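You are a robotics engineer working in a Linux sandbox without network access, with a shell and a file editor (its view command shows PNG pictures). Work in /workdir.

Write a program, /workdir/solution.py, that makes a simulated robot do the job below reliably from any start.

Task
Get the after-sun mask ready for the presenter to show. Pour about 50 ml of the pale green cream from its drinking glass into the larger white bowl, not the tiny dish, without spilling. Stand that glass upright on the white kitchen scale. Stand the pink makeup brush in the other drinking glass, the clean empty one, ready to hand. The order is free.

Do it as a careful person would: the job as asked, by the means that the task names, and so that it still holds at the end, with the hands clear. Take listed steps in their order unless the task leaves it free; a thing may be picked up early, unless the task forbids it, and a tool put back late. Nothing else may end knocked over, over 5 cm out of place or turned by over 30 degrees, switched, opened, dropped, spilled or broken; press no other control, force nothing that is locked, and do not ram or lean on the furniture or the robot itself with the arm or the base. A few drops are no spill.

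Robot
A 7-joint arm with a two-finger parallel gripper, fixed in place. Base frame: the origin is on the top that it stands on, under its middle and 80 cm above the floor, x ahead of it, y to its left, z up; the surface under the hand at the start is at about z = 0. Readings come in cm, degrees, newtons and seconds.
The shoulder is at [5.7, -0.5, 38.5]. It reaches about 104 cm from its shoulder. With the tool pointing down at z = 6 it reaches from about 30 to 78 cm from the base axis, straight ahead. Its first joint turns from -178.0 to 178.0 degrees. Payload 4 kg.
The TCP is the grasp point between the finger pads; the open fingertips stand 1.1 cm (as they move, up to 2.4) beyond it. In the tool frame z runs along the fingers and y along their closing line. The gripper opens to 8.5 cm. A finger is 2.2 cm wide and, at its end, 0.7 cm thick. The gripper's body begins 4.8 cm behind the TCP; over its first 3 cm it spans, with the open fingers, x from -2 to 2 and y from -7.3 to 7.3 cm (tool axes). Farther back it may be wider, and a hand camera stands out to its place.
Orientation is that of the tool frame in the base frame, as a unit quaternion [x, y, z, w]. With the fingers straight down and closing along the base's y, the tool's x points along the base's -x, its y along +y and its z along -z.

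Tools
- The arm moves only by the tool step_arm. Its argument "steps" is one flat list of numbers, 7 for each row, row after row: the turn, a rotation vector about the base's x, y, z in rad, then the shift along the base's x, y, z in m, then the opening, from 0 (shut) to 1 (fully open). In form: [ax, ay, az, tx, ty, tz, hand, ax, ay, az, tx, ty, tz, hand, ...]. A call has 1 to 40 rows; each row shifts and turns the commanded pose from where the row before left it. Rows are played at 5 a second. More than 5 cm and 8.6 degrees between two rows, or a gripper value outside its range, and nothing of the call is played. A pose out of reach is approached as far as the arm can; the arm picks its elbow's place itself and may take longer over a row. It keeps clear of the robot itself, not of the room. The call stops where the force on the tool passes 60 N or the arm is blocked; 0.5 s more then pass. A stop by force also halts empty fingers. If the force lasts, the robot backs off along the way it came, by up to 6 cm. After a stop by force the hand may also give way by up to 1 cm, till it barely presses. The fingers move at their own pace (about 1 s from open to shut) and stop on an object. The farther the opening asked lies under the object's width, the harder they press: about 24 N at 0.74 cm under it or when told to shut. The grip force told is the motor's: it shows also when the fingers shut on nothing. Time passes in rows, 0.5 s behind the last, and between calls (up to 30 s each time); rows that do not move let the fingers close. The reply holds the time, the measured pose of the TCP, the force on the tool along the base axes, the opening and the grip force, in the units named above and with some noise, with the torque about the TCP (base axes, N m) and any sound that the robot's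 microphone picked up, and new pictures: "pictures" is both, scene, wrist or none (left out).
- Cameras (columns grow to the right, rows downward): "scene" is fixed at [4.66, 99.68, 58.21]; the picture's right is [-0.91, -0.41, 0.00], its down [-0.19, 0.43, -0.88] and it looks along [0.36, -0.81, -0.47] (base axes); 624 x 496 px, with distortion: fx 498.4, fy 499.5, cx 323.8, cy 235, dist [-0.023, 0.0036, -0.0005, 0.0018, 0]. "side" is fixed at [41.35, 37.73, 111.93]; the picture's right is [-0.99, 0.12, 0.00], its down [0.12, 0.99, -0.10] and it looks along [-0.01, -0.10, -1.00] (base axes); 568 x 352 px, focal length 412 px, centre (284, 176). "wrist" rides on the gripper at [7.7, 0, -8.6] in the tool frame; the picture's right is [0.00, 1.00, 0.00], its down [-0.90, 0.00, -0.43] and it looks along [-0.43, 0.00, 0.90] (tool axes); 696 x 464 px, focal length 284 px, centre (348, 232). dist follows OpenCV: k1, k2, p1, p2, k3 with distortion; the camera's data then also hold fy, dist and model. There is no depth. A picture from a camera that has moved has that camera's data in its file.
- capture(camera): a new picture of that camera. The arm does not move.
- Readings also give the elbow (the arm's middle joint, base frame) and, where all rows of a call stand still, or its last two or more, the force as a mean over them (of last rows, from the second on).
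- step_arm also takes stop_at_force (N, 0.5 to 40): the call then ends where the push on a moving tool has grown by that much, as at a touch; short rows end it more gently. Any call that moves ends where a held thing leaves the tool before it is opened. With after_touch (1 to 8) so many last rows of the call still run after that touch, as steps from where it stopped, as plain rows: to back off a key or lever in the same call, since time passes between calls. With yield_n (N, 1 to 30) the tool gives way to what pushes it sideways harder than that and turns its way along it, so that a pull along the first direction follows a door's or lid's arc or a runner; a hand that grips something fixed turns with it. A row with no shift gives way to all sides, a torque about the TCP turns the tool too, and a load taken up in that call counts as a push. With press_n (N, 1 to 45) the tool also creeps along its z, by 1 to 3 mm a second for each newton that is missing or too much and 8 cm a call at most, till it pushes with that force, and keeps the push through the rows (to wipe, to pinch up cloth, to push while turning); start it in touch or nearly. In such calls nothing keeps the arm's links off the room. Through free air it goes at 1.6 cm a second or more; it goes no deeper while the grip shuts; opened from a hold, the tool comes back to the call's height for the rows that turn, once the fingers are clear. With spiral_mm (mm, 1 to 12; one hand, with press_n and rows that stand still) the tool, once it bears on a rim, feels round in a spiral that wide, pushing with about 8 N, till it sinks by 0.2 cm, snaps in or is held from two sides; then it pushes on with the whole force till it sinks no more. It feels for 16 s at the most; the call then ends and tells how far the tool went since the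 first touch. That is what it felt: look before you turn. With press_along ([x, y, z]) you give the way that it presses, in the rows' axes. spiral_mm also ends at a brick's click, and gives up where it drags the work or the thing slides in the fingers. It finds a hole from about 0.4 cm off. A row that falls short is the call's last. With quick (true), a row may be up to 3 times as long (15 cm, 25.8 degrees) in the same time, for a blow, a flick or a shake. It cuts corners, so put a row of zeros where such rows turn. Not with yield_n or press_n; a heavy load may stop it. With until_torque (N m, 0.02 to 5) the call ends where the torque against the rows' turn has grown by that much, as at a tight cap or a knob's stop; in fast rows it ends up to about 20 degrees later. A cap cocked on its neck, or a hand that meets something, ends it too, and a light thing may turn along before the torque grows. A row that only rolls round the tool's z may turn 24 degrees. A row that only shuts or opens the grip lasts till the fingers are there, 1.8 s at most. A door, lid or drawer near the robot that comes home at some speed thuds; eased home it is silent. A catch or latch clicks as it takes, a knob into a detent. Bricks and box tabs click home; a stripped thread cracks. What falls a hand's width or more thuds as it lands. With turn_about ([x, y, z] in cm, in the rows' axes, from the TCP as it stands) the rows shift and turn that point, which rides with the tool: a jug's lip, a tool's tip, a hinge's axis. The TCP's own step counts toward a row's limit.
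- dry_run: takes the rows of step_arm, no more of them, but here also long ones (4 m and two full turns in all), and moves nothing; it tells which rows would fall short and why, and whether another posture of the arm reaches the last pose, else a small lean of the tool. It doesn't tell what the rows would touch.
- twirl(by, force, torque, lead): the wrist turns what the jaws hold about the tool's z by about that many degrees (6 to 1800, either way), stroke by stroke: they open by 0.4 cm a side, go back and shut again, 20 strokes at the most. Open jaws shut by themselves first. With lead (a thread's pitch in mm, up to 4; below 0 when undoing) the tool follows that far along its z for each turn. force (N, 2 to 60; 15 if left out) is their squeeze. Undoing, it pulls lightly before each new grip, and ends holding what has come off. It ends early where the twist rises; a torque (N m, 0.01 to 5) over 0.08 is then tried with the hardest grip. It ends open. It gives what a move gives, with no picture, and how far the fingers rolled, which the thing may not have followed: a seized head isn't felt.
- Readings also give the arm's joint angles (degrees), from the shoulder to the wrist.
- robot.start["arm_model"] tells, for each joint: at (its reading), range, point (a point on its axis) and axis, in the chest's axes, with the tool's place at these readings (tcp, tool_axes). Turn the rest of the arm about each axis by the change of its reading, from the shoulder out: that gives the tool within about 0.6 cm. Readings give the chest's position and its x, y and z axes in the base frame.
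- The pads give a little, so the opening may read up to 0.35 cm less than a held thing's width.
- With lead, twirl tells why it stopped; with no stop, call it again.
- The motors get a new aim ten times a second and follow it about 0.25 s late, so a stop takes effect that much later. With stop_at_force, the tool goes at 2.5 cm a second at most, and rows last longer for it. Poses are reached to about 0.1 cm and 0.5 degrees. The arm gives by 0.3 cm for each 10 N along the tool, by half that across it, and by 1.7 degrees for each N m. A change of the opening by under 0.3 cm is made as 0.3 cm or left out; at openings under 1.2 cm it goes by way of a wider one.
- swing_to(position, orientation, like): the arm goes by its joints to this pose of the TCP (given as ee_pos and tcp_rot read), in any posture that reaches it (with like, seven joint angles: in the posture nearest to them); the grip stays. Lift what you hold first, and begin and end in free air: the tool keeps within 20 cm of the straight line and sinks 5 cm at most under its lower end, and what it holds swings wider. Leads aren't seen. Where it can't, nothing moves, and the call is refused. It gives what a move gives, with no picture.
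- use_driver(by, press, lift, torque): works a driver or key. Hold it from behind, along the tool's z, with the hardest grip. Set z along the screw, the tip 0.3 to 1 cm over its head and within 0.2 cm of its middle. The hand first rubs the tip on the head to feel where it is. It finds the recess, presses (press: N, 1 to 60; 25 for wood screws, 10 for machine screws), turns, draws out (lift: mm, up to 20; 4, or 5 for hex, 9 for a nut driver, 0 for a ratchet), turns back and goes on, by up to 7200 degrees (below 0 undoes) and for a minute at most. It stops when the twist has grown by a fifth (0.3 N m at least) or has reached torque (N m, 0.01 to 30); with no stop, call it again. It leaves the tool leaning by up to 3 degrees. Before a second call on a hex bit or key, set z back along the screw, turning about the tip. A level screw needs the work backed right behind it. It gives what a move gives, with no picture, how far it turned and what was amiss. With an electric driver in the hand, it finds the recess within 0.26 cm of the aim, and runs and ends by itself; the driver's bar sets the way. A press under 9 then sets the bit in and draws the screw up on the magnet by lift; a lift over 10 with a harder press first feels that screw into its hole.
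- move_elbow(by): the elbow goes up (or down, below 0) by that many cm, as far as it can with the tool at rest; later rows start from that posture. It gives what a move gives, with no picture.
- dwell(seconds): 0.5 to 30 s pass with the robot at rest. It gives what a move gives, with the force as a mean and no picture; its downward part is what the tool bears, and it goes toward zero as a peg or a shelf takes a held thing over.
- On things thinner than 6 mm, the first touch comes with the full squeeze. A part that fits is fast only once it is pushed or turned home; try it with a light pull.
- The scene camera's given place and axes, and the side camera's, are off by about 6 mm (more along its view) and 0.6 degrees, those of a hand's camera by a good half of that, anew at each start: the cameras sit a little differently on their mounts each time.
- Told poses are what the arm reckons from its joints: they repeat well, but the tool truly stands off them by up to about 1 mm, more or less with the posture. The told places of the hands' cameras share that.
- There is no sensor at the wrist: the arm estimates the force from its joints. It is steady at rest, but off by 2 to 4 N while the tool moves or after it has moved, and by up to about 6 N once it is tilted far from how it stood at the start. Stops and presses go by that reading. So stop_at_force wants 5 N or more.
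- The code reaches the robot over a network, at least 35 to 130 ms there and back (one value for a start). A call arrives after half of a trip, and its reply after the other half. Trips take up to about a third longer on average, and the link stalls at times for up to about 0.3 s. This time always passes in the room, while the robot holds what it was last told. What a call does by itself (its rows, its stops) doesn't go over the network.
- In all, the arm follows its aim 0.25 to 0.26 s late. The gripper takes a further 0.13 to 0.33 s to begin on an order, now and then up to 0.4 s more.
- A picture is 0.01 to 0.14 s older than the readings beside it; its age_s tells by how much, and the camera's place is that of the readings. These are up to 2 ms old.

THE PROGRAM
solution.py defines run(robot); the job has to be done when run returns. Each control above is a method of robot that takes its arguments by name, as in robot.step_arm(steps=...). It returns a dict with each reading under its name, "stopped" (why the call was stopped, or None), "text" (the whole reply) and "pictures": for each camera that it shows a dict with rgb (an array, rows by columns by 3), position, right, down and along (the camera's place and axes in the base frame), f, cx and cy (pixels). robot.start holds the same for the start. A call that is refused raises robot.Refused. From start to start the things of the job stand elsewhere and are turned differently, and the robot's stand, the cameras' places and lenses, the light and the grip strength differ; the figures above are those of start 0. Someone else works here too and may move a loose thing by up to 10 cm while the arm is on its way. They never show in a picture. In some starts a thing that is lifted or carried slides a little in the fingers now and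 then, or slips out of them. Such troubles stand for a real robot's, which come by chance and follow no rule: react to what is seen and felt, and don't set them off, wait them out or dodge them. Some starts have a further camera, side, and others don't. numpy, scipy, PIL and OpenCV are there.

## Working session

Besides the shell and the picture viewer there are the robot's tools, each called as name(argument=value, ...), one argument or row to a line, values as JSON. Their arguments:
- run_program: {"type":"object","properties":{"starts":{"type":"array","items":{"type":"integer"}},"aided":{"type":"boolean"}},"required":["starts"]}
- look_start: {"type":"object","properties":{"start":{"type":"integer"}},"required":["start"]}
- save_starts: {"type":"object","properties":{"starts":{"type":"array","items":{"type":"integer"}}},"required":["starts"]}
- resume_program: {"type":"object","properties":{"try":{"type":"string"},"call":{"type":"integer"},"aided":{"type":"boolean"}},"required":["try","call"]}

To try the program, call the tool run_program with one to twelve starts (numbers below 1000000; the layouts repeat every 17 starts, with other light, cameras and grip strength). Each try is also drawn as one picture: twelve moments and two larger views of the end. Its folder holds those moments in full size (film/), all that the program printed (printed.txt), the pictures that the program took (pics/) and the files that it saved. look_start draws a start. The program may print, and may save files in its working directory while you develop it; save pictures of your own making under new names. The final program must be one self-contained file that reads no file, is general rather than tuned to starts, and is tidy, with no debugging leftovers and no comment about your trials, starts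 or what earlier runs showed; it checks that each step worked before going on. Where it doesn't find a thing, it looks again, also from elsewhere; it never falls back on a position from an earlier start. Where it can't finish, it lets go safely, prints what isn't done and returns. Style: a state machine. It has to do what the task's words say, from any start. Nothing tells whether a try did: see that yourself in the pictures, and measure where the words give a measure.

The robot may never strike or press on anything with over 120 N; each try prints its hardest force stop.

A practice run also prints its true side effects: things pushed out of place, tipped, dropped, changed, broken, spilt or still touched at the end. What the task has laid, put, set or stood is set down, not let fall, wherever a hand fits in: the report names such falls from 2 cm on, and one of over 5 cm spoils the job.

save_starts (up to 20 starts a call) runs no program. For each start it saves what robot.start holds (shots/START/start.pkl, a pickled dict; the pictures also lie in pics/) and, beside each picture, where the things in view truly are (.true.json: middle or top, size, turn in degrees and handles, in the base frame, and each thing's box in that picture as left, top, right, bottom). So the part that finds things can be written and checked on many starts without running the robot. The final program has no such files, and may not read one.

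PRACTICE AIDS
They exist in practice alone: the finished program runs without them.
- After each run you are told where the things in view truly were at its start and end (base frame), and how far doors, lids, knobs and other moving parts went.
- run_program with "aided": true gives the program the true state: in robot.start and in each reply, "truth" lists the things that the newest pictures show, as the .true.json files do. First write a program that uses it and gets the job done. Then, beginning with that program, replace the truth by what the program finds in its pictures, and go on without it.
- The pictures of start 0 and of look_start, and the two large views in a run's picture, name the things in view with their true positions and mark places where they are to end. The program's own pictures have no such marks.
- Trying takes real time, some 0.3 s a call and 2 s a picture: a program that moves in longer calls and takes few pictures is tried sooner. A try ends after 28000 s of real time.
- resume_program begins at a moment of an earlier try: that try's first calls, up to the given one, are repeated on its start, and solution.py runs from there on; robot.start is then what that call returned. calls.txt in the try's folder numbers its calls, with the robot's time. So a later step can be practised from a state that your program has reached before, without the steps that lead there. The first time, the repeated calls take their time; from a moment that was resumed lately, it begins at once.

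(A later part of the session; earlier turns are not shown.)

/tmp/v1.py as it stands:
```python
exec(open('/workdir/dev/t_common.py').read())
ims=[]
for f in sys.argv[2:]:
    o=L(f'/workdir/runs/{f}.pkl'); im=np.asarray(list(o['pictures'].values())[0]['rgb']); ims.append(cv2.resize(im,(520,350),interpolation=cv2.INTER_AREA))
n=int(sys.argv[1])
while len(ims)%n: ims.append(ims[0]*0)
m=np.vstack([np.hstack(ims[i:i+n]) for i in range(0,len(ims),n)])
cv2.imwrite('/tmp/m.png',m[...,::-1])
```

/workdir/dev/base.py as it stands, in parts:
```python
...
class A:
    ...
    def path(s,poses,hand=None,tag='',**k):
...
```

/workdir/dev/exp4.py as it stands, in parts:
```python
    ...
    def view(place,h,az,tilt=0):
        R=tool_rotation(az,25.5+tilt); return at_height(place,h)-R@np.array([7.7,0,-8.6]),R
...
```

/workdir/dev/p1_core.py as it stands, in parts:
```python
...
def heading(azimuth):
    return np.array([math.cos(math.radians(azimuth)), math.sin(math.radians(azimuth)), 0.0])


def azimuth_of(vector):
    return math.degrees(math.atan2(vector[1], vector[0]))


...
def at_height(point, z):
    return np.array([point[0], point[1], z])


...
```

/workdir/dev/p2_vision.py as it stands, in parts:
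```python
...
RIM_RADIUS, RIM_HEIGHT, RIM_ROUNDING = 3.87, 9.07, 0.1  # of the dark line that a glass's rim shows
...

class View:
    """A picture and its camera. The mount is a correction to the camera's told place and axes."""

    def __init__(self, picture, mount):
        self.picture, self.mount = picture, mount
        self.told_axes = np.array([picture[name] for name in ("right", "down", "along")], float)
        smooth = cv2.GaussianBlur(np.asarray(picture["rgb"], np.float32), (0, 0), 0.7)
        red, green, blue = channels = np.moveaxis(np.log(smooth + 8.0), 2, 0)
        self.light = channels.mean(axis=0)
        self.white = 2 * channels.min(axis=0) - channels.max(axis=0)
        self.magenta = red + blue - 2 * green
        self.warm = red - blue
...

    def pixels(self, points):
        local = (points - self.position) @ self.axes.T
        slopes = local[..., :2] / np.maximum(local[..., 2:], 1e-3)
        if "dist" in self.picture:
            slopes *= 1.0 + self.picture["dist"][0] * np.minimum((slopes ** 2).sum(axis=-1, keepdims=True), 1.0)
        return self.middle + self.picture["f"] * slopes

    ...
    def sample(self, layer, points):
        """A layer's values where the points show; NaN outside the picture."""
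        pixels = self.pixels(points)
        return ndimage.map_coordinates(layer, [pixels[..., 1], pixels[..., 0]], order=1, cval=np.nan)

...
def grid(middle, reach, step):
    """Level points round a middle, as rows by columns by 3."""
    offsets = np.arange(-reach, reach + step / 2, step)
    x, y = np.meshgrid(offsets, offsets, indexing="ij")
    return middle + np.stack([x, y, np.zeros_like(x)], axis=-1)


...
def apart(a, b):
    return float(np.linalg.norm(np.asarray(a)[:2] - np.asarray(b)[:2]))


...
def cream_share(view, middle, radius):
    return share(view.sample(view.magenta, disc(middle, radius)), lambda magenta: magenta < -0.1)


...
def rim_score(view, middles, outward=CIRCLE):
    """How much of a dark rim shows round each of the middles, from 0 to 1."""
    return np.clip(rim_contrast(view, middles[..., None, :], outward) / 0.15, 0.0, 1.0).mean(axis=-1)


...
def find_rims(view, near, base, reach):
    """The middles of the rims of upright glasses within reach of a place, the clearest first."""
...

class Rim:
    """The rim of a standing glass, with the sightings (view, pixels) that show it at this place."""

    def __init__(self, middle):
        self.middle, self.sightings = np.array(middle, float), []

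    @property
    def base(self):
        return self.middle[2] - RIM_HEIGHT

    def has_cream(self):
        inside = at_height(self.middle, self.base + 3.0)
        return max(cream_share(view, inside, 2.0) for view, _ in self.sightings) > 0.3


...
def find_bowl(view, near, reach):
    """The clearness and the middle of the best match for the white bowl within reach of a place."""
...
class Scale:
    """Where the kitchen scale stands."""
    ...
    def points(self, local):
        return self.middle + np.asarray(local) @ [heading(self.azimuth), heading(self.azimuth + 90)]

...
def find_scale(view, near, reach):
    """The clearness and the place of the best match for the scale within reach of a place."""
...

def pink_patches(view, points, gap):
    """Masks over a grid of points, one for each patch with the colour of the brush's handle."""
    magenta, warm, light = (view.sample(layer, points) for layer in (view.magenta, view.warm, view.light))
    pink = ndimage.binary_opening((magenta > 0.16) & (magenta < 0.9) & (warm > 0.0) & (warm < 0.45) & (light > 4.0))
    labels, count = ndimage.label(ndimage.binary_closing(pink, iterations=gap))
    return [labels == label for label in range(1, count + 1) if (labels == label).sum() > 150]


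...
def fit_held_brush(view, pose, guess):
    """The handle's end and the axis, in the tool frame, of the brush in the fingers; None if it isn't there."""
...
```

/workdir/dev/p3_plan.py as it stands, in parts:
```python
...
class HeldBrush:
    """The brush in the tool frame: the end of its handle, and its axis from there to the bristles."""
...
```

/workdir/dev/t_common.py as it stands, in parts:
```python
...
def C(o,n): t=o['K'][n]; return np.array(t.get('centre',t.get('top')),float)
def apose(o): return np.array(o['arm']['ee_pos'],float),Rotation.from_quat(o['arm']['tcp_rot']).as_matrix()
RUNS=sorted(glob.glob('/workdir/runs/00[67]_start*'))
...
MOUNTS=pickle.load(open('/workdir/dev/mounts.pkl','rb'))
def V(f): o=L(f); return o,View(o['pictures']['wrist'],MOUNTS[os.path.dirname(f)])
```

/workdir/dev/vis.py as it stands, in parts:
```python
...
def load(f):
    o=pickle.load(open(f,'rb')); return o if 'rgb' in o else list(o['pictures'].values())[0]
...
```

View /tmp/m.png

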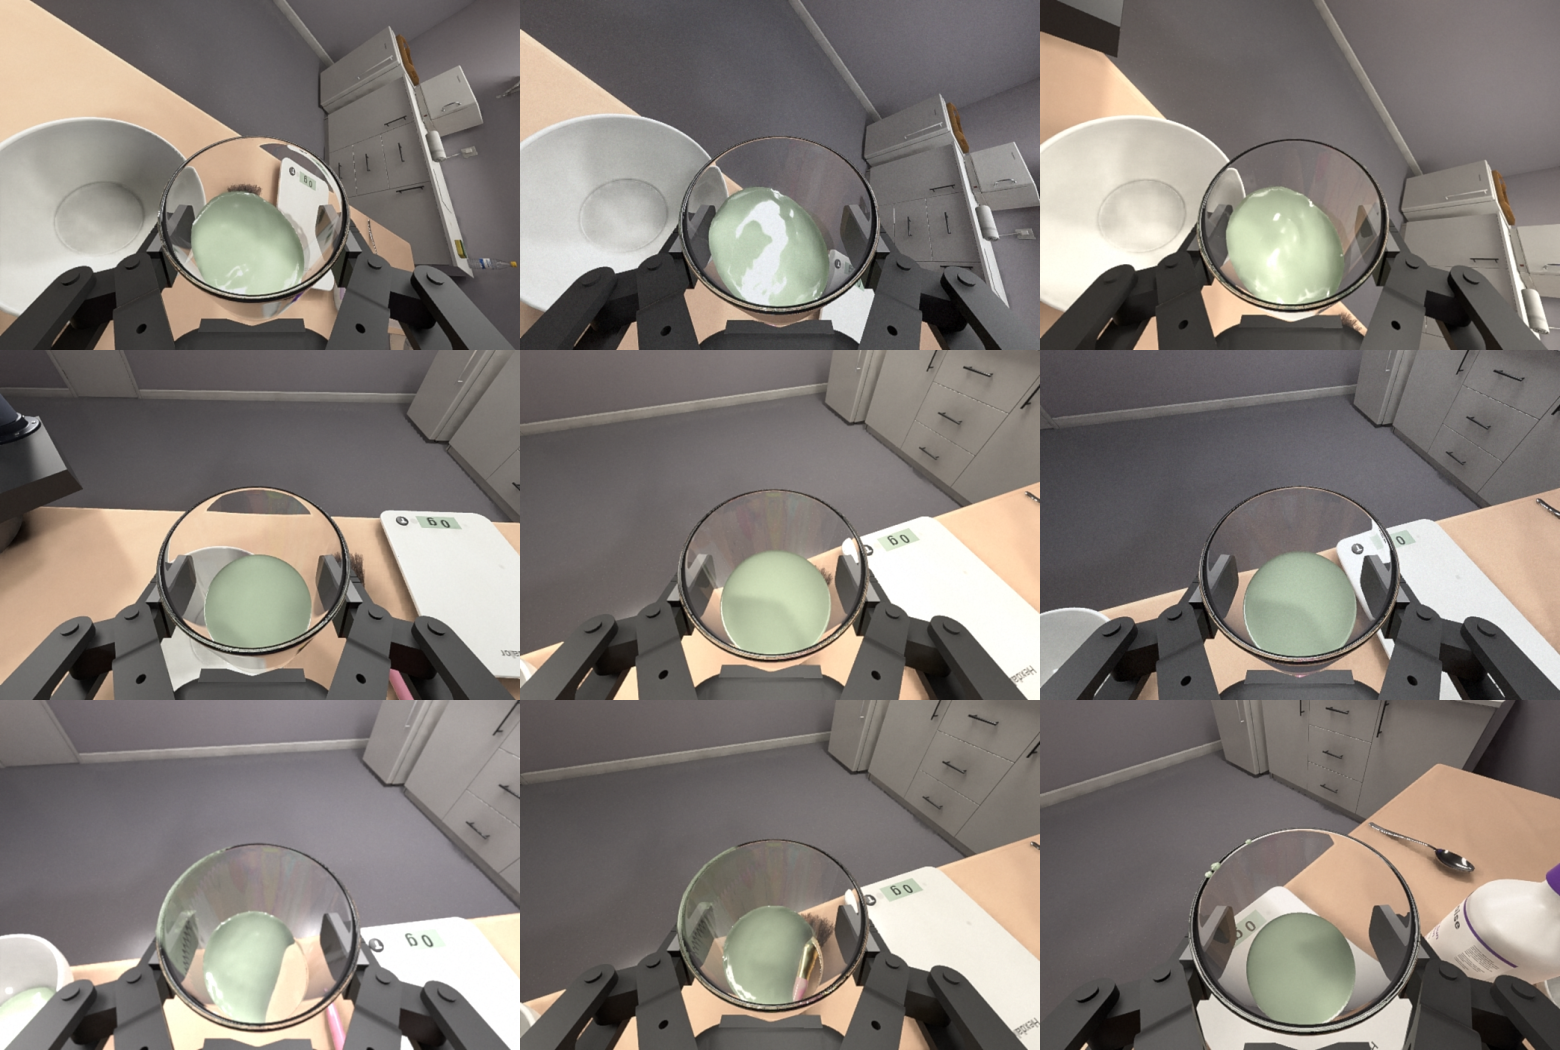

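```bash
cd /workdir; cat > /tmp/t10.py <<'E'
exec(open('/workdir/dev/t_common.py').read())
import json
ims=[]
for s in range(17):
    o=pickle.load(open(f'shots/{s}/start.pkl','rb')); p=o['pictures']['scene']; v=View(p,np.zeros(6))
    f=glob.glob(f'shots/{s}/**/*scene.true.json',recursive=True)[0]; T=json.load(open(f)); T=T if isinstance(T,list) else T.get('things',T)
    K={t['name']:np.array(t.get('centre',t.get('top'))) for t in T}
    out=[]
    if 'kitchen scale pan' in K: sc,m=find_scale(v,K['kitchen scale pan']+[3,-3,0],12); out.append(f"scale {sc:.2f} {apart(m.pan,K['kitchen scale pan']):.1f}")
    if 'mixing bowl' in K: sc,m=find_bowl(v,K['mixing bowl']+[3,-3,0],12); out.append(f"bowl {sc:.2f} {apart(m,K['mixing bowl']):.1f}")
    if 'tumbler' in K: rs=find_rims(v,K['tumbler'],0,12); out.append('tumb '+' '.join(f"{rim_score(v,m):.2f}/{apart(m,K['tumbler']):.1f}" for m in rs))
    print(s,np.round(p['position']),p['rgb'].shape[1],round(p['f']),*out)
    ims.append(cv2.resize(np.asarray(p['rgb']),(320,240),interpolation=cv2.INTER_AREA))
ims=ims[:15]
cv2.imwrite('/tmp/m.png',np.vstack([np.hstack(ims[i:i+5]) for i in range(0,15,5)])[...,::-1])
E
python3 /tmp/t10.py
```

```text
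0 [  5. 100.  58.] 624 498 scale 1.00 0.4 bowl 0.92 0.7 tumb 
1 [ 76. -45.  49.] 624 651 scale 0.96 0.6 bowl 1.00 0.4 tumb 0.65/0.2
2 [ 64. -42.  41.] 624 672 scale 0.99 1.9 bowl 0.69 2.2 tumb 
3 [ 78. -45.  53.] 624 491 scale 0.99 1.5 bowl 0.96 1.2 tumb 
4 [-21.  90.  48.] 624 506 scale 1.00 2.2 bowl 0.90 2.3 tumb 
5 [ 49. -48.  51.] 624 646 scale 1.00 1.6 bowl 0.98 1.3 tumb 
6 [-5. 93. 56.] 624 605 scale 1.00 2.2 bowl 0.92 2.1 tumb 
7 [ -0. 101.  49.] 624 664 scale 1.00 0.3 bowl 0.88 0.6 tumb 
8 [126. -12.  40.] 624 672 scale 1.00 1.7 bowl 0.49 2.6 tumb 0.55/2.2
9 [-19.  89.  51.] 624 527 scale 1.00 0.7 bowl 0.85 1.7 tumb 
10 [-7. 93. 44.] 624 548 scale 1.00 0.4 bowl 0.94 1.0 tumb 
11 [112.  -5.  52.] 624 672 scale 1.00 0.9 bowl 0.96 0.3 tumb 0.69/0.4
12 [-20.  84.  43.] 624 530 scale 1.00 1.6 bowl 0.93 1.2 tumb 
13 [ 70. -46.  56.] 624 535 scale 1.00 1.6 bowl 1.00 1.4 tumb 
14 [-72.  62.  52.] 624 672 scale 0.88 6.0 bowl 0.53 7.4 tumb 
15 [  5. 106.  47.] 624 637 scale 1.00 2.5 bowl 0.97 2.7 tumb 
16 [116.  -7.  56.] 624 641 scale 1.00 0.8 bowl 0.74 0.9 tumb 0.66/0.2
```

View /tmp/m.png

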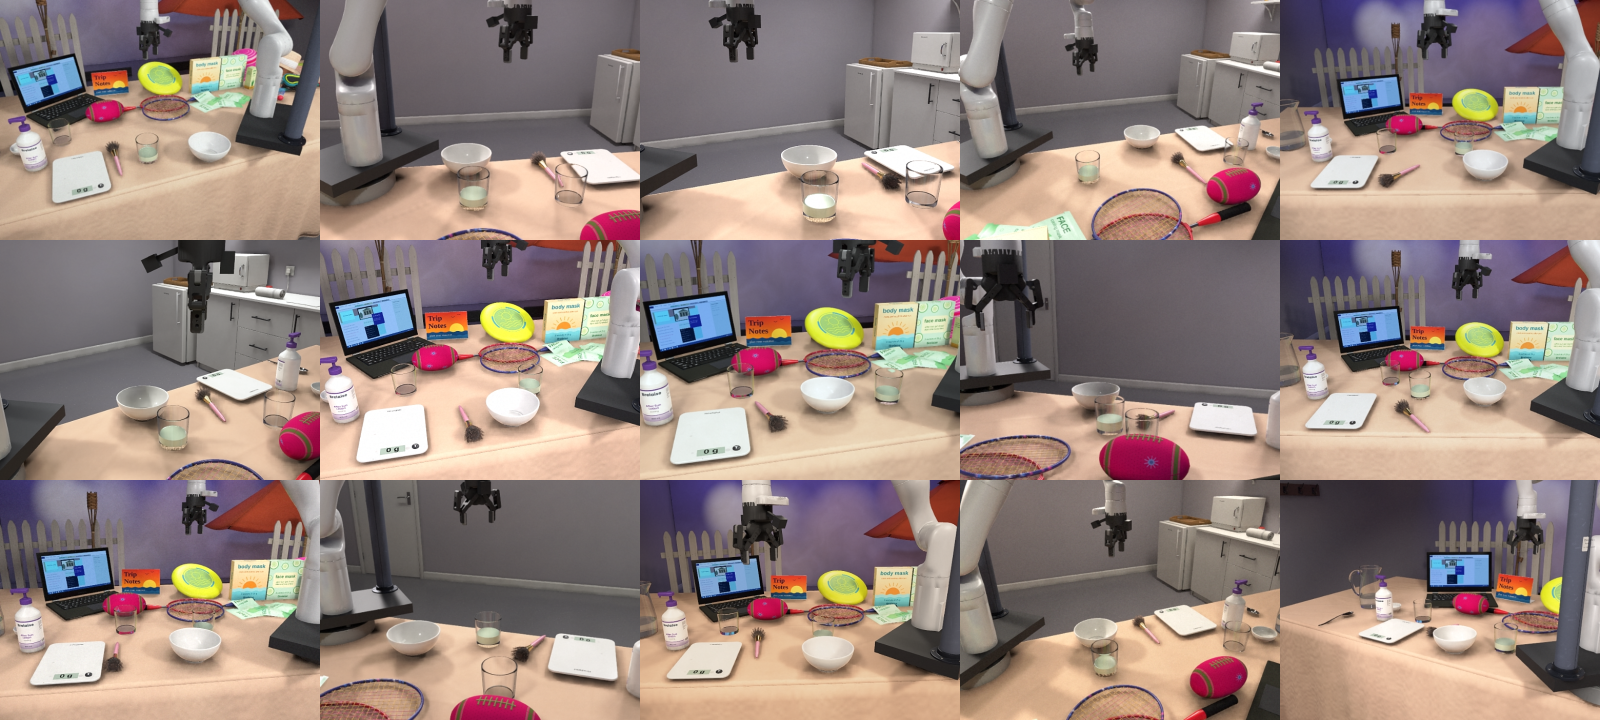

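```bash
cd /workdir; python3 /tmp/v1.py 3 007_start4/b_lift0 007_start4/b_over0 007_start4/b_over 007_start4/b_mouth 007_start4/b_end 007_start7/b_over0 007_start7/b_over 007_start7/b_mouth 007_start7/b_end; cat > /tmp/t11.py <<'E'
exec(open('/workdir/dev/t_common.py').read())
B='makeup brush'
for r in [r for r in RUNS if '007' in r]:
    o,v=V(f'{r}/b_grasp.pkl'); p,R=apose(o)
    best=None
    for y in (0,180):
        ax=R.T@heading(o['K'][B]['yaw']+y)
        if ax[0]>0: best=ax
    c=R.T@(C(o,B)-p); g=HeldBrush(c-8.65*best,best); out=[]
    for n in ('b_grasp','b_lift0','b_lift1','b_over0','b_over','b_mouth'):
        if not os.path.exists(f'{r}/{n}.pkl'): continue
        o,v=V(f'{r}/{n}.pkl'); p,R=apose(o); x=fit_held_brush(v,(p,R),g); c=R.T@(C(o,B)-p)
        out.append(n+(' None' if x is None else f' tip{x[0]} e{x[0]+8.65*x[1]-c}'))
    print(r[-8:],g.tip,'\n   '+'\n   '.join(out))
E
python3 /tmp/t11.py | head -60
```

```text
_start17 [-10.54  -0.     3.69] 
   b_grasp tip[-10.17   1.13   3.97] e[0.37 1.34 0.24]
   b_lift1 tip[-10.35   1.15   3.82] e[0.17 1.26 0.15]
   b_over0 tip[-10.39   1.16   3.9 ] e[0.11 1.21 0.11]
   b_over tip[-10.62   1.15   4.09] e[-0.15  0.71 -0.17]
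   b_mouth tip[-10.54   1.17   4.1 ] e[-0.12  0.86 -0.08]
7_start4 [-10.64   0.14   3.14] 
   b_grasp tip[-10.4    0.26   4.07] e[0.05 0.43 0.08]
   b_lift0 tip[-10.08   0.92   3.67] e[ 0.28 -0.63  0.24]
   b_over0 tip[-10.15   0.97   3.74] e[ 0.22 -0.4   0.23]
   b_over tip[-10.14   0.32   3.82] e[ 0.42 -0.8   0.14]
   b_mouth tip[-10.49   0.29   4.07] e[-0.06  0.2  -0.16]
7_start5 [-10.62   0.08   3.24] 
   b_grasp tip[-10.34  -0.07   4.19] e[ 0.1  -0.14  0.11]
   b_lift0 tip[-9.62 -0.07  3.69] e[1.04 0.32 0.54]
   b_over0 tip[-9.62 -0.05  3.69] e[1.04 0.32 0.54]
   b_over tip[-10.37  -0.1    4.17] e[ 0.05 -0.39  0.06]
   b_mouth tip[-10.33  -0.08   4.13] e[ 0.04 -0.72  0.09]
7_start6 [-10.72   0.23   3.24] 
   b_grasp tip[-10.38   0.17   4.17] e[0.17 0.09 0.16]
   b_lift0 tip[-9.99  0.08  4.72] e[0.19 0.02 0.19]
   b_over0 tip[-10.     0.09   4.69] e[0.19 0.18 0.19]
   b_over tip[-9.98  0.17  4.66] e[ 0.27 -0.45  0.18]
   b_mouth tip[-9.82  0.13  4.53] e[ 0.39 -0.89  0.18]
7_start7 [-10.67  -0.02   3.15] 
   b_grasp tip[-10.42  -0.02   4.06] e[0.05 0.05 0.07]
   b_lift0 tip[-9.33  0.03  3.22] e[1.44 0.05 0.56]
   b_over0 tip[-9.49  0.03  3.3 ] e[1.27 0.03 0.55]
   b_over tip[-10.44  -0.12   4.07] e[ 0.2   0.11 -0.04]
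   b_mouth tip[-10.28   0.01   3.89] e[ 0.22 -0.79  0.11]
7_start8 [-10.67   0.08   3.17] 
   b_grasp tip[-10.2    0.08   3.91] e[0.33 0.83 0.24]
   b_lift0 tip[-10.36   0.02   3.85] e[0.22 0.32 0.2 ]
   b_over0 tip[-10.32   0.02   3.85] e[0.22 0.56 0.22]
   b_over tip[-10.4    0.05   4.09] e[ 0.16 -0.19  0.13]
   b_mouth tip[-10.38   0.04   4.07] e[ 0.07 -0.22  0.08]
```

View /tmp/m.png

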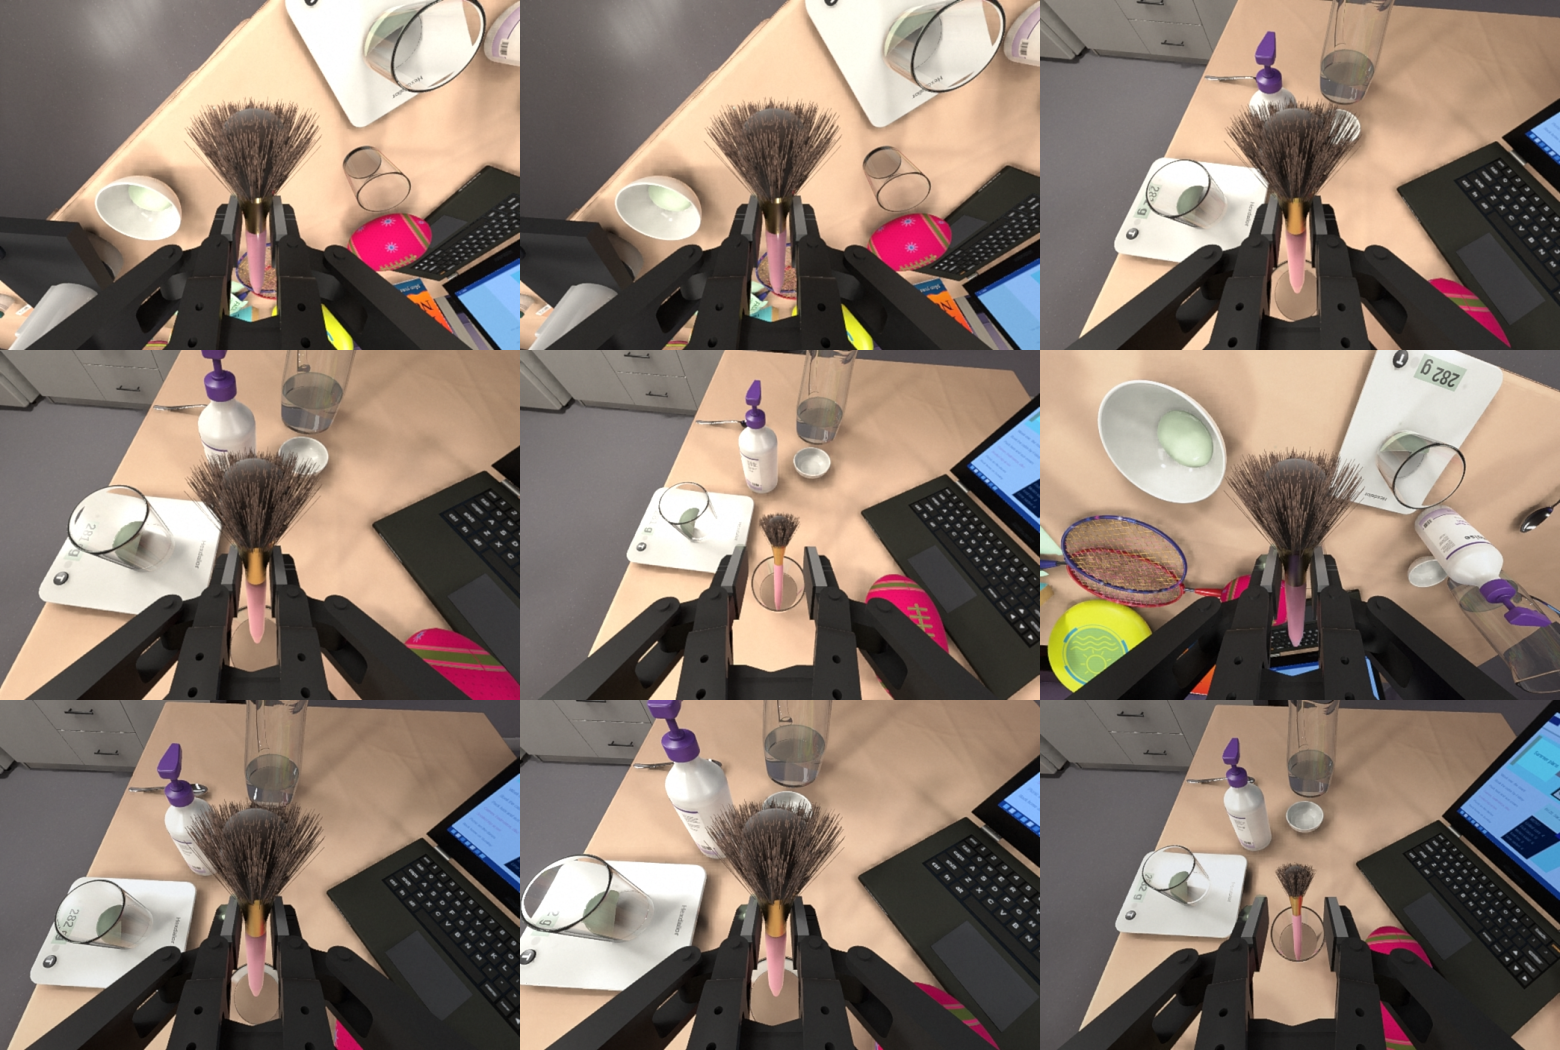

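```bash
cd /workdir; for r in runs/007_start*; do grep -n -i -E "swing" $r/calls.txt | tail -1 | cut -c1-420; done; cat > /tmp/v2.py <<'E'
exec(open('/workdir/dev/t_common.py').read())
rows=[]
for n in ('b_over','b_mouth'):
  ims=[]
  for r in [r for r in RUNS if '007' in r]:
    o,v=V(f'{r}/{n}.pkl'); im=np.asarray(o['pictures']['wrist']['rgb']); cx,cy=map(int,v.middle)
    pad=np.zeros((700,900,3),np.uint8); pad[:im.shape[0],:im.shape[1]]=im
    s=2.6; l,t=cx-50,cy+30
    im=cv2.resize(pad[t:t+190,l:l+100],None,fx=s,fy=s,interpolation=cv2.INTER_CUBIC)
    T=C(o,'tumbler')
    for z,rad,col in ((9.07,3.87,(255,0,0)),(1.5,3.2,(0,0,255)),(0,3.45,(0,160,0))):
        for p in v.pixels(at_height(T,z)+rad*CIRCLE): cv2.circle(im,(int((p[0]-l+.5)*s),int((p[1]-t+.5)*s)),1,col,-1)
    ims.append(im)
  rows.append(np.hstack(ims))
cv2.imwrite('/tmp/m.png',np.vstack(rows)[...,::-1])
E
python3 /tmp/v2.py
```

```text
96:96 222.0 s swing_to
87:87 204.8 s swing_to
87:87 205.6 s swing_to
87:87 206.8 s swing_to
87:87 197.8 s swing_to
87:87 209.5 s swing_to
```

View /tmp/m.png

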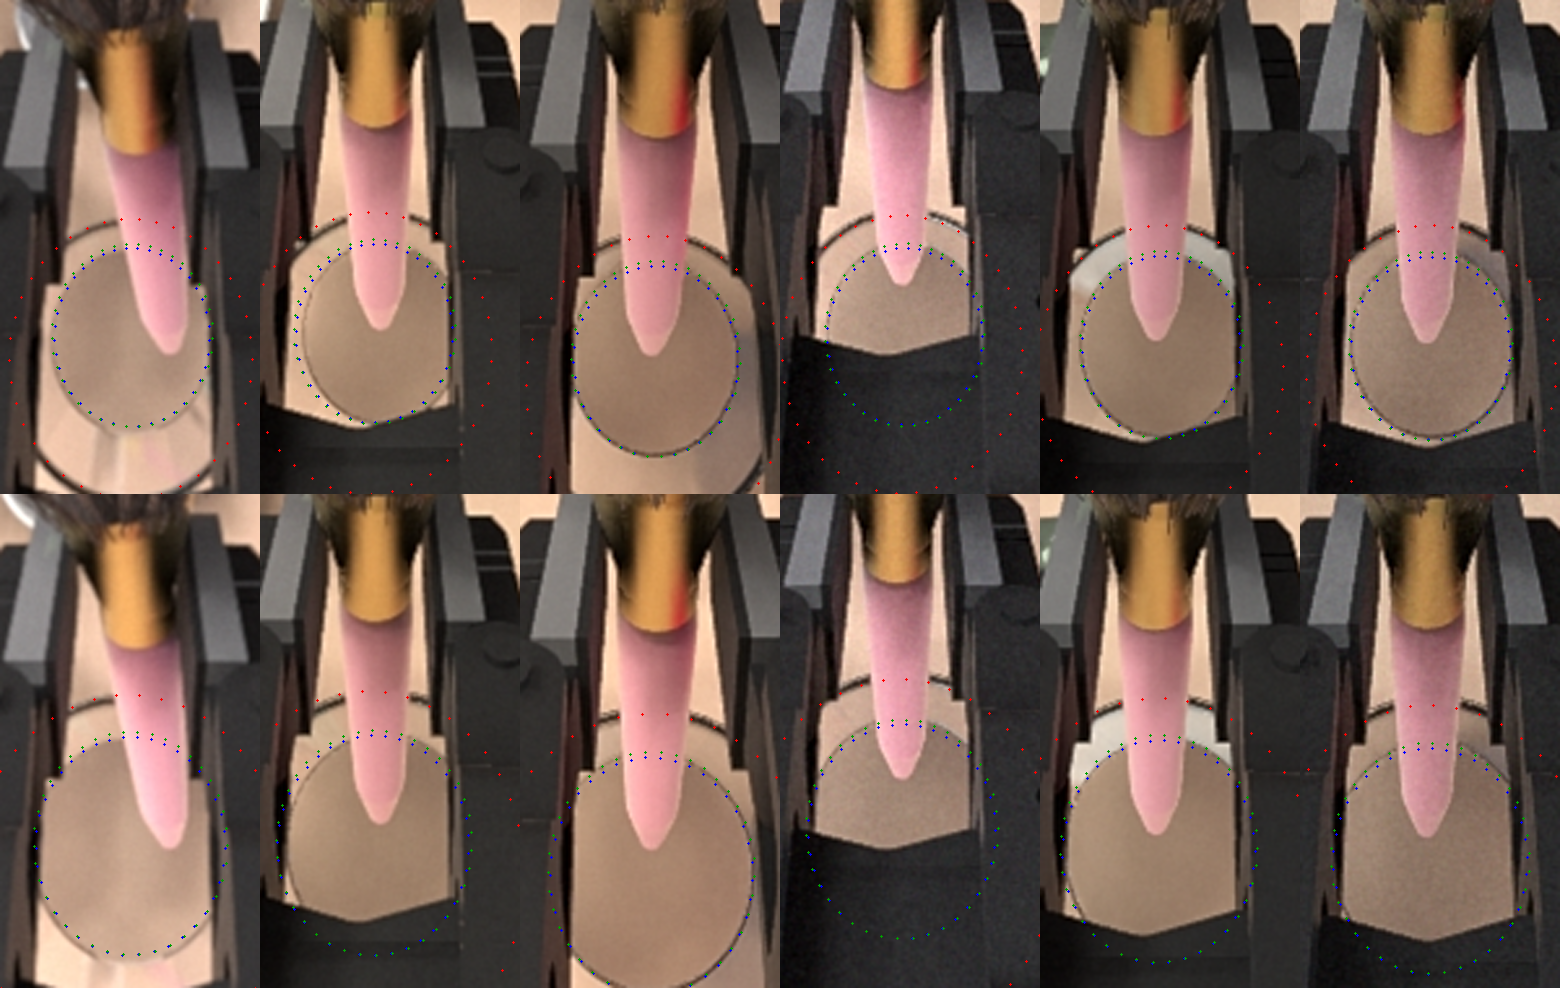

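```bash
cd /workdir
cat > /tmp/t12.py <<'E'
exec(open('/workdir/dev/t_common.py').read())
MOUNTS.update({f'/workdir/runs/0{k}_start6':MOUNTS['/workdir/runs/007_start6'] for k in ('09','10')})
VAL={'006_start1':[347,300,300,300],'006_start2':[354,300,300,300],'006_start3':[349,300,300,300],'007_start17':[351,309,282],'007_start4':[364,312,281],'007_start5':[344,300,280],'007_start6':[354,300,282],'007_start7':[343,313,282],'007_start8':[358,311,281],'009_start6':[0,0,342,300,300,300],'010_start6':[0,0,325,305,306,287]}
D=[];ims=[]
for r,vals in VAL.items():
    for k,val in enumerate(vals):
        f=f'/workdir/runs/{r}/w{k}.pkl'
        if not os.path.exists(f): continue
        o,v=V(f); s,sc=find_scale(v,C(o,'kitchen scale pan'),5)
        D.append((f,val,sc.middle,sc.azimuth))
        x,y=np.meshgrid(np.arange(-2,2,0.05),np.arange(-4.5,4.5,0.05),indexing='ij')
        a=np.nan_to_num(v.sample(v.light,sc.points(DISPLAY_PLACE+np.stack([x,y],-1))),nan=5)
        a=np.clip((a-a.min())/(a.max()-a.min()),0,1)*255; ims.append(a.astype(np.uint8))
pickle.dump(D,open('/workdir/dev/displays.pkl','wb'))
while len(ims)%7: ims.append(ims[0]*0)
cv2.imwrite('/tmp/m.png',np.vstack([np.hstack(ims[i:i+7]) for i in range(0,len(ims),7)])); print([d[1] for d in D])
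E
python3 /tmp/t12.py
```

```text
[347, 300, 300, 300, 354, 300, 300, 300, 349, 300, 300, 300, 351, 309, 282, 364, 312, 281, 344, 300, 280, 354, 300, 282, 343, 313, 282, 358, 311, 281, 342, 300, 300, 300, 325, 305, 306, 287]
```

View /tmp/m.png

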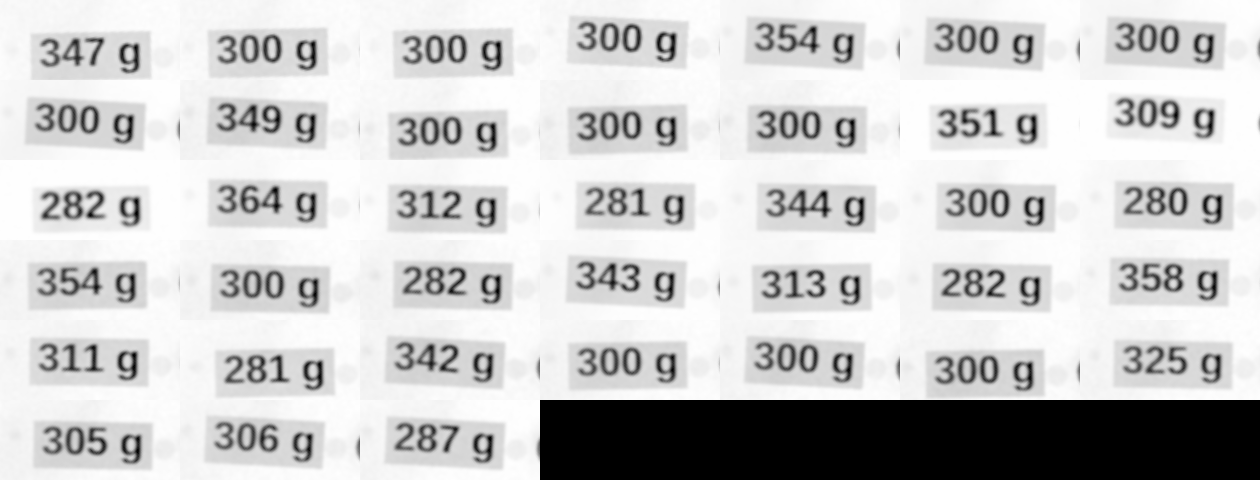

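```bash
cd /workdir; cat > /tmp/ocr.py <<'E'
# The display's digits 0 to 9, ten columns each: '#' is ink and '+' is half ink.
DIGIT_SHAPES = """
...++#+.......+++......++++.....++#++.........++....++++++.....++##+....+++++++....++++......+##+...
..######+...+####....+######+..+######.......###+..+######+...+#####+..+#######+.+######+...######+.
.+##+.###..+#####....###++###.+##+.+##+.....+###+..+##.......+##+.+#+....+++###+.###..+##..###++###.
.##+...##.....###....++...+##..+....##+.....####+..+#+.......+#+............+##..##+..+##..##+...##+
.##....##+....###.........+##.......##+....+#+##+..###.......##+............##+..##+..+##..##....##+
.##....##+....###.........##+.....+##+....+#+.##+..#######...##++##+.......+##....##++##+..##+...##+
.##....##+....###........###.....+###+....#+..##+..+##++###..###+####......##+....######...+##++####
.##....##+....###......+###.......++##...##...##+.......+##+.##+..+##+....###....+##+.+##...#######+
.##....##+....+##.....+##+..........+##.+##+.+###........###.##....###....##+....##+...##+......+##+
.##+...##.....###....+##+......+....+##.+########+.......###.##+...###...+##....+##....##+.......##+
.+##..+##.....###....###+.....+##...###......+###..+#+..+##+.+##..+##+...###....+##+..+##+..++..+##.
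..######+...+#####+.+#######+..#######+.......##+..+#######...#######....##+.....###++###...######+.
...####+...++#####++.+######+...+###++........+#....+####+.....+###+.....##+......+####+....+####+..
"""
DIGIT_WIDTH = 1.08


def read_grams(view, scale):
    """The three-digit number on the scale's display; None if it can't be read with certainty."""
    ink = np.array([[".+#".index(mark) for mark in row] for row in DIGIT_SHAPES.split()], np.float32)
    ink = cv2.GaussianBlur(np.kron(np.pad(ink, ((1, 1), (0, 0))), np.ones((3, 3), np.float32)), (0, 0), 1.8)
    shapes, pitch = np.hsplit(ink, 10), ink.shape[1] // 10
    local = grid(np.zeros(3), 3.8, DIGIT_WIDTH / pitch)[55:-55, :, :2]
    readings = []
    for skew in range(-6, 7, 2):
        face = view.sample(view.light, Scale(scale.points(DISPLAY_PLACE), scale.azimuth + skew).points(local))
        face = -np.exp(np.nan_to_num(face, nan=5.0)).astype(np.float32)
        matches = np.array([ndimage.maximum_filter(cv2.matchTemplate(face, shape, cv2.TM_CCOEFF_NORMED), (3, 7))
                            for shape in shapes])
        cells = np.array([matches[:, :, k * pitch:matches.shape[2] - (2 - k) * pitch] for k in range(3)])
        worst = cells.max(axis=1).min(axis=0)
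        row, column = np.unravel_index(worst.argmax(), worst.shape)
        readings.append(cells[:, :, row, column])
    best = max(readings, key=lambda matches: matches.max(axis=1).sum())
    ranked = np.sort(best, axis=1)
    Q.append((ranked[:,-1].min(),(ranked[:, -1] - ranked[:, -2]).min()))
    if ranked[:, -1].min() < 0.75 or (ranked[:, -1] - ranked[:, -2]).min() < 0.02:
        return None
    return int(best.argmax(axis=1) @ [100, 10, 1])
E
cat > /tmp/t14.py <<'E'
exec(open('/workdir/dev/t_common.py').read()); Q=[]
exec(open('/tmp/ocr.py').read())
MOUNTS.update({f'/workdir/runs/0{k}_start6':MOUNTS['/workdir/runs/007_start6'] for k in ('09','10')})
D=pickle.load(open('dev/displays.pkl','rb'))
for f,val,mid,az in D:
    o,v=V(f); g=read_grams(v,Scale(mid,az)); print(val if g==val else f'!!{val}->{g}',f'{Q[-1][0]:.2f}/{Q[-1][1]:.2f}',end=' | ')
print()
for r in RUNS:
    for n in ('s0','s1','b_end','b_look'):
        if not os.path.exists(f'{r}/{n}.pkl'): continue
        o,v=V(f'{r}/{n}.pkl'); s,sc=find_scale(v,C(o,'kitchen scale pan'),5); print(n,read_grams(v,sc),f'{Q[-1][0]:.2f}',end=' | ')
E
python3 /tmp/t14.py
```

```text
347 0.96/0.24 | 300 0.97/0.20 | 300 0.95/0.20 | 300 0.97/0.19 | 354 0.97/0.15 | 300 0.97/0.20 | 300 0.97/0.20 | 300 0.97/0.19 | 349 0.96/0.18 | 300 0.98/0.21 | 300 0.97/0.20 | 300 0.97/0.20 | 351 0.97/0.16 | 309 0.96/0.17 | 282 0.97/0.18 | 364 0.97/0.15 | 312 0.97/0.23 | 281 0.96/0.19 | 344 0.97/0.23 | 300 0.98/0.20 | 280 0.96/0.18 | 354 0.97/0.14 | 300 0.97/0.19 | 282 0.96/0.16 | 343 0.96/0.20 | 313 0.96/0.21 | 282 0.97/0.17 | 358 0.96/0.14 | 311 0.96/0.20 | 281 0.96/0.18 | 342 0.96/0.24 | 300 0.97/0.19 | 300 0.97/0.20 | 300 0.98/0.20 | 325 0.96/0.16 | 305 0.96/0.14 | 306 0.97/0.15 | 287 0.96/0.17 | 
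s0 None 0.64 | s1 None 0.56 | b_end None 0.72 | s0 None 0.66 | s1 None 0.59 | b_end None 0.39 | s0 None 0.66 | s1 None 0.67 | b_end None 0.39 | s0 None 0.67 | s1 None 0.40 | b_end 282 0.90 | b_look None 0.60 | s0 None 0.65 | s1 None 0.62 | b_end None 0.55 | b_look None 0.68 | s0 None 0.67 | s1 None 0.64 | b_end None 0.58 | b_look 280 0.81 | s0 None 0.65 | s1 None 0.50 | b_end None 0.48 | b_look 282 0.82 | s0 None 0.67 | s1 None 0.59 | b_end None 0.60 | b_look 282 0.91 | s0 None 0.66 | s1 None 0.59 | b_end 281 0.81 | b_look 281 0.78 | 
```

```bash
cd /workdir; python3 - <<'E'
s=open('dev/p2_vision.py').read()
ocr=open('/tmp/ocr.py').read().replace("    Q.append((ranked[:,-1].min(),(ranked[:, -1] - ranked[:, -2]).min()))\n","").replace("< 0.75 or","< 0.82 or").replace("< 0.02:","< 0.05:")
head,fn=ocr.split("\n\n\ndef read_grams")
s=s.replace("\n\nclass View:","\n# The upper outline of the hand and a held glass in the wrist picture, as slopes: across and down.\nHAND_OUTLINE = [0.0, 0.3, 0.52, 0.55, 0.9, 1.3], [-0.3, -0.2, 0.0, 0.22, 0.29, 0.66]\n\n"+head+"\n\n\nclass View:",1)
s=s.replace("def pink_patches","def read_grams"+fn+"\n\ndef pink_patches",1)
s=s.replace('''    def pixels(self, points):''','''    def mask_hand(self):
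        """Blank the colours that the hand and a held glass cover."""
        across, down = np.moveaxis((np.indices(self.light.shape[::-1]).T - self.middle) / self.picture["f"], 2, 0)
        for layer in (self.white, self.magenta, self.warm):
            layer[down > np.interp(abs(across), *HAND_OUTLINE)] = np.nan

    def pixels(self, points):''',1)
s=s.replace('''class Rim:''','''def far_rim_shows(view, middle, azimuth):
    """Whether a rim shows where it should through the gaps on both sides of the held brush."""
    middles = middle + np.arange(-0.7, 0.7, 0.05)[:, None] * heading(azimuth)
    scores = [rim_score(view, middles, np.array([heading(azimuth + side * angle) for angle in range(8, 27, 2)]))
              for side in (-1, 1)]
    Q.append(np.max(scores,axis=1))
    return bool(np.max(scores, axis=1).min() > 0.3)


class Rim:''',1)
open('dev/p2_vision.py','w').write(s)
E
cat > /tmp/t15.py <<'E'
Q=[]
exec(open('/workdir/dev/t_common.py').read())
MOUNTS.update({f'/workdir/runs/0{k}_start6':MOUNTS['/workdir/runs/007_start6'] for k in ('09','10')})
for r in MOUNTS:
    out=[]
    for n in ('p0_45','p1_45','p0_75','p1_75','p0_1','p1_1'):
        if not os.path.exists(f'{r}/{n}.pkl'): continue
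        o,v=V(f'{r}/{n}.pkl'); v.mask_hand(); b=C(o,'mixing bowl'); s,m=find_bowl(v,b+[1,-1,0],12)
        fs=max(find_bowl(v,b+5*heading(a),1.2)[0] for a in range(0,360,45))
        out.append(f'{n}:{s:.2f},{apart(m,b):.1f} f{fs:.2f} c{cream_share(v,at_height(b,1.0),4.0):.2f}')
    print(r[-10:],' | '.join(out))
for r in [r for r in RUNS if '007' in r]:
    out=[]
    for n in ('b_over','b_mouth'):
        o,v=V(f'{r}/{n}.pkl'); T=at_height(C(o,'tumbler'),RIM_HEIGHT); az=azimuth_of(apose(o)[1][:,2]); far_rim_shows(v,T,az); t=Q[-1]
        fs=[]
        for d in (3,5,7.7,10):
            for a in range(0,360,30): far_rim_shows(v,T+d*heading(a),az); fs.append(min(Q[-1]))
        out.append(f'{n} {t} false {np.sort(fs)[-3:]}')
    print(r[-8:],*out)
E
python3 /tmp/t15.py
```

```text
006_start1 p0_75:0.22,0.3 f0.11 c0.23 | p1_75:0.22,0.4 f0.11 c0.85 | p0_1:0.17,9.7 f0.11 c0.58 | p1_1:0.28,0.6 f0.12 c0.60
006_start2 p0_75:0.25,0.5 f0.11 c0.90 | p1_75:0.25,0.6 f0.12 c0.62 | p0_1:0.20,0.7 f0.12 c0.37 | p1_1:0.25,0.8 f0.14 c0.65
006_start3 p0_75:0.25,0.2 f0.15 c0.43 | p1_75:0.25,0.3 f0.14 c0.83 | p0_1:0.18,11.0 f0.14 c0.88 | p1_1:0.17,6.7 f0.17 c0.91
07_start17 p0_45:0.28,0.3 f0.10 c0.00 | p1_45:0.28,0.3 f0.10 c0.55 | p0_75:0.25,0.3 f0.08 c0.00 | p1_75:0.25,0.2 f0.11 c0.84 | p0_1:0.20,12.7 f0.13 c0.65 | p1_1:0.45,0.5 f0.22 c1.00
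007_start4 p0_45:0.28,0.1 f0.10 c0.00 | p1_45:0.28,0.1 f0.10 c0.89 | p0_75:0.25,0.4 f0.09 c0.00 | p1_75:0.15,6.4 f0.14 c0.94 | p0_1:0.25,0.5 f0.14 c0.83 | p1_1:0.32,1.6 f0.18 c0.75
007_start5 p0_45:0.28,0.5 f0.08 c0.00 | p1_45:0.28,0.5 f0.10 c0.88 | p0_75:0.22,0.4 f0.10 c0.29 | p1_75:0.22,0.4 f0.12 c0.92 | p0_1:0.20,14.8 f0.13 c0.88 | p1_1:0.29,8.4 f0.26 c0.00
007_start6 p0_45:0.32,0.5 f0.12 c0.00 | p1_45:0.30,0.2 f0.10 c0.73 | p0_75:0.25,0.3 f0.12 c0.28 | p1_75:0.25,0.4 f0.14 c0.90 | p0_1:0.25,0.6 f0.13 c0.81 | p1_1:0.36,6.8 f0.36 c1.00
007_start7 p0_45:0.08,9.3 f0.11 c0.00 | p1_45:0.09,9.3 f0.10 c0.58 | p0_75:0.12,6.9 f0.13 c0.00 | p1_75:0.14,7.3 f0.14 c0.82 | p0_1:0.14,4.9 f0.16 c0.93 | p1_1:0.14,8.3 f0.29 c1.00
007_start8 p0_45:0.28,0.2 f0.08 c0.00 | p1_45:0.29,0.4 f0.09 c0.83 | p0_75:0.22,0.3 f0.10 c0.00 | p1_75:0.22,0.3 f0.12 c0.98 | p0_1:0.22,0.4 f0.15 c0.73 | p1_1:0.30,8.9 f0.26 c1.00
009_start6 p0_45:0.32,0.5 f0.08 c0.00 | p1_45:0.28,0.2 f0.11 c0.36 | p0_1:0.28,0.6 f0.08 c0.38 | p1_1:0.20,0.4 f0.14 c0.75
010_start6 p0_45:0.32,0.5 f0.08 c0.00 | p1_45:0.30,0.5 f0.11 c0.68 | p0_1:0.22,0.3 f0.11 c0.78 | p1_1:0.22,0.4 f0.13 c0.89
_start17 b_over [0. 1.] false [0.28 0.3  0.35] b_mouth [0.  0.7] false [0.48 0.51 0.59]
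7_start4 b_over [0.48 0.79] false [0.26 0.43 0.45] b_mouth [0.36 0.7 ] false [0.3  0.33 0.59]
7_start5 b_over [0.62 0.51] false [0.23 0.26 0.32] b_mouth [0.7 0.5] false [0.4  0.42 0.49]
7_start6 b_over [0.74 0.71] false [0.46 0.51 0.54] b_mouth [0.6 0.6] false [0.36 0.4  0.41]
7_start7 b_over [0.68 0.5 ] false [0.29 0.34 0.4 ] b_mouth [0.6 0.5] false [0.37 0.37 0.54]
7_start8 b_over [0.7 0.5] false [0.3  0.32 0.32] b_mouth [0.62 0.53] false [0.41 0.5  0.69]
```

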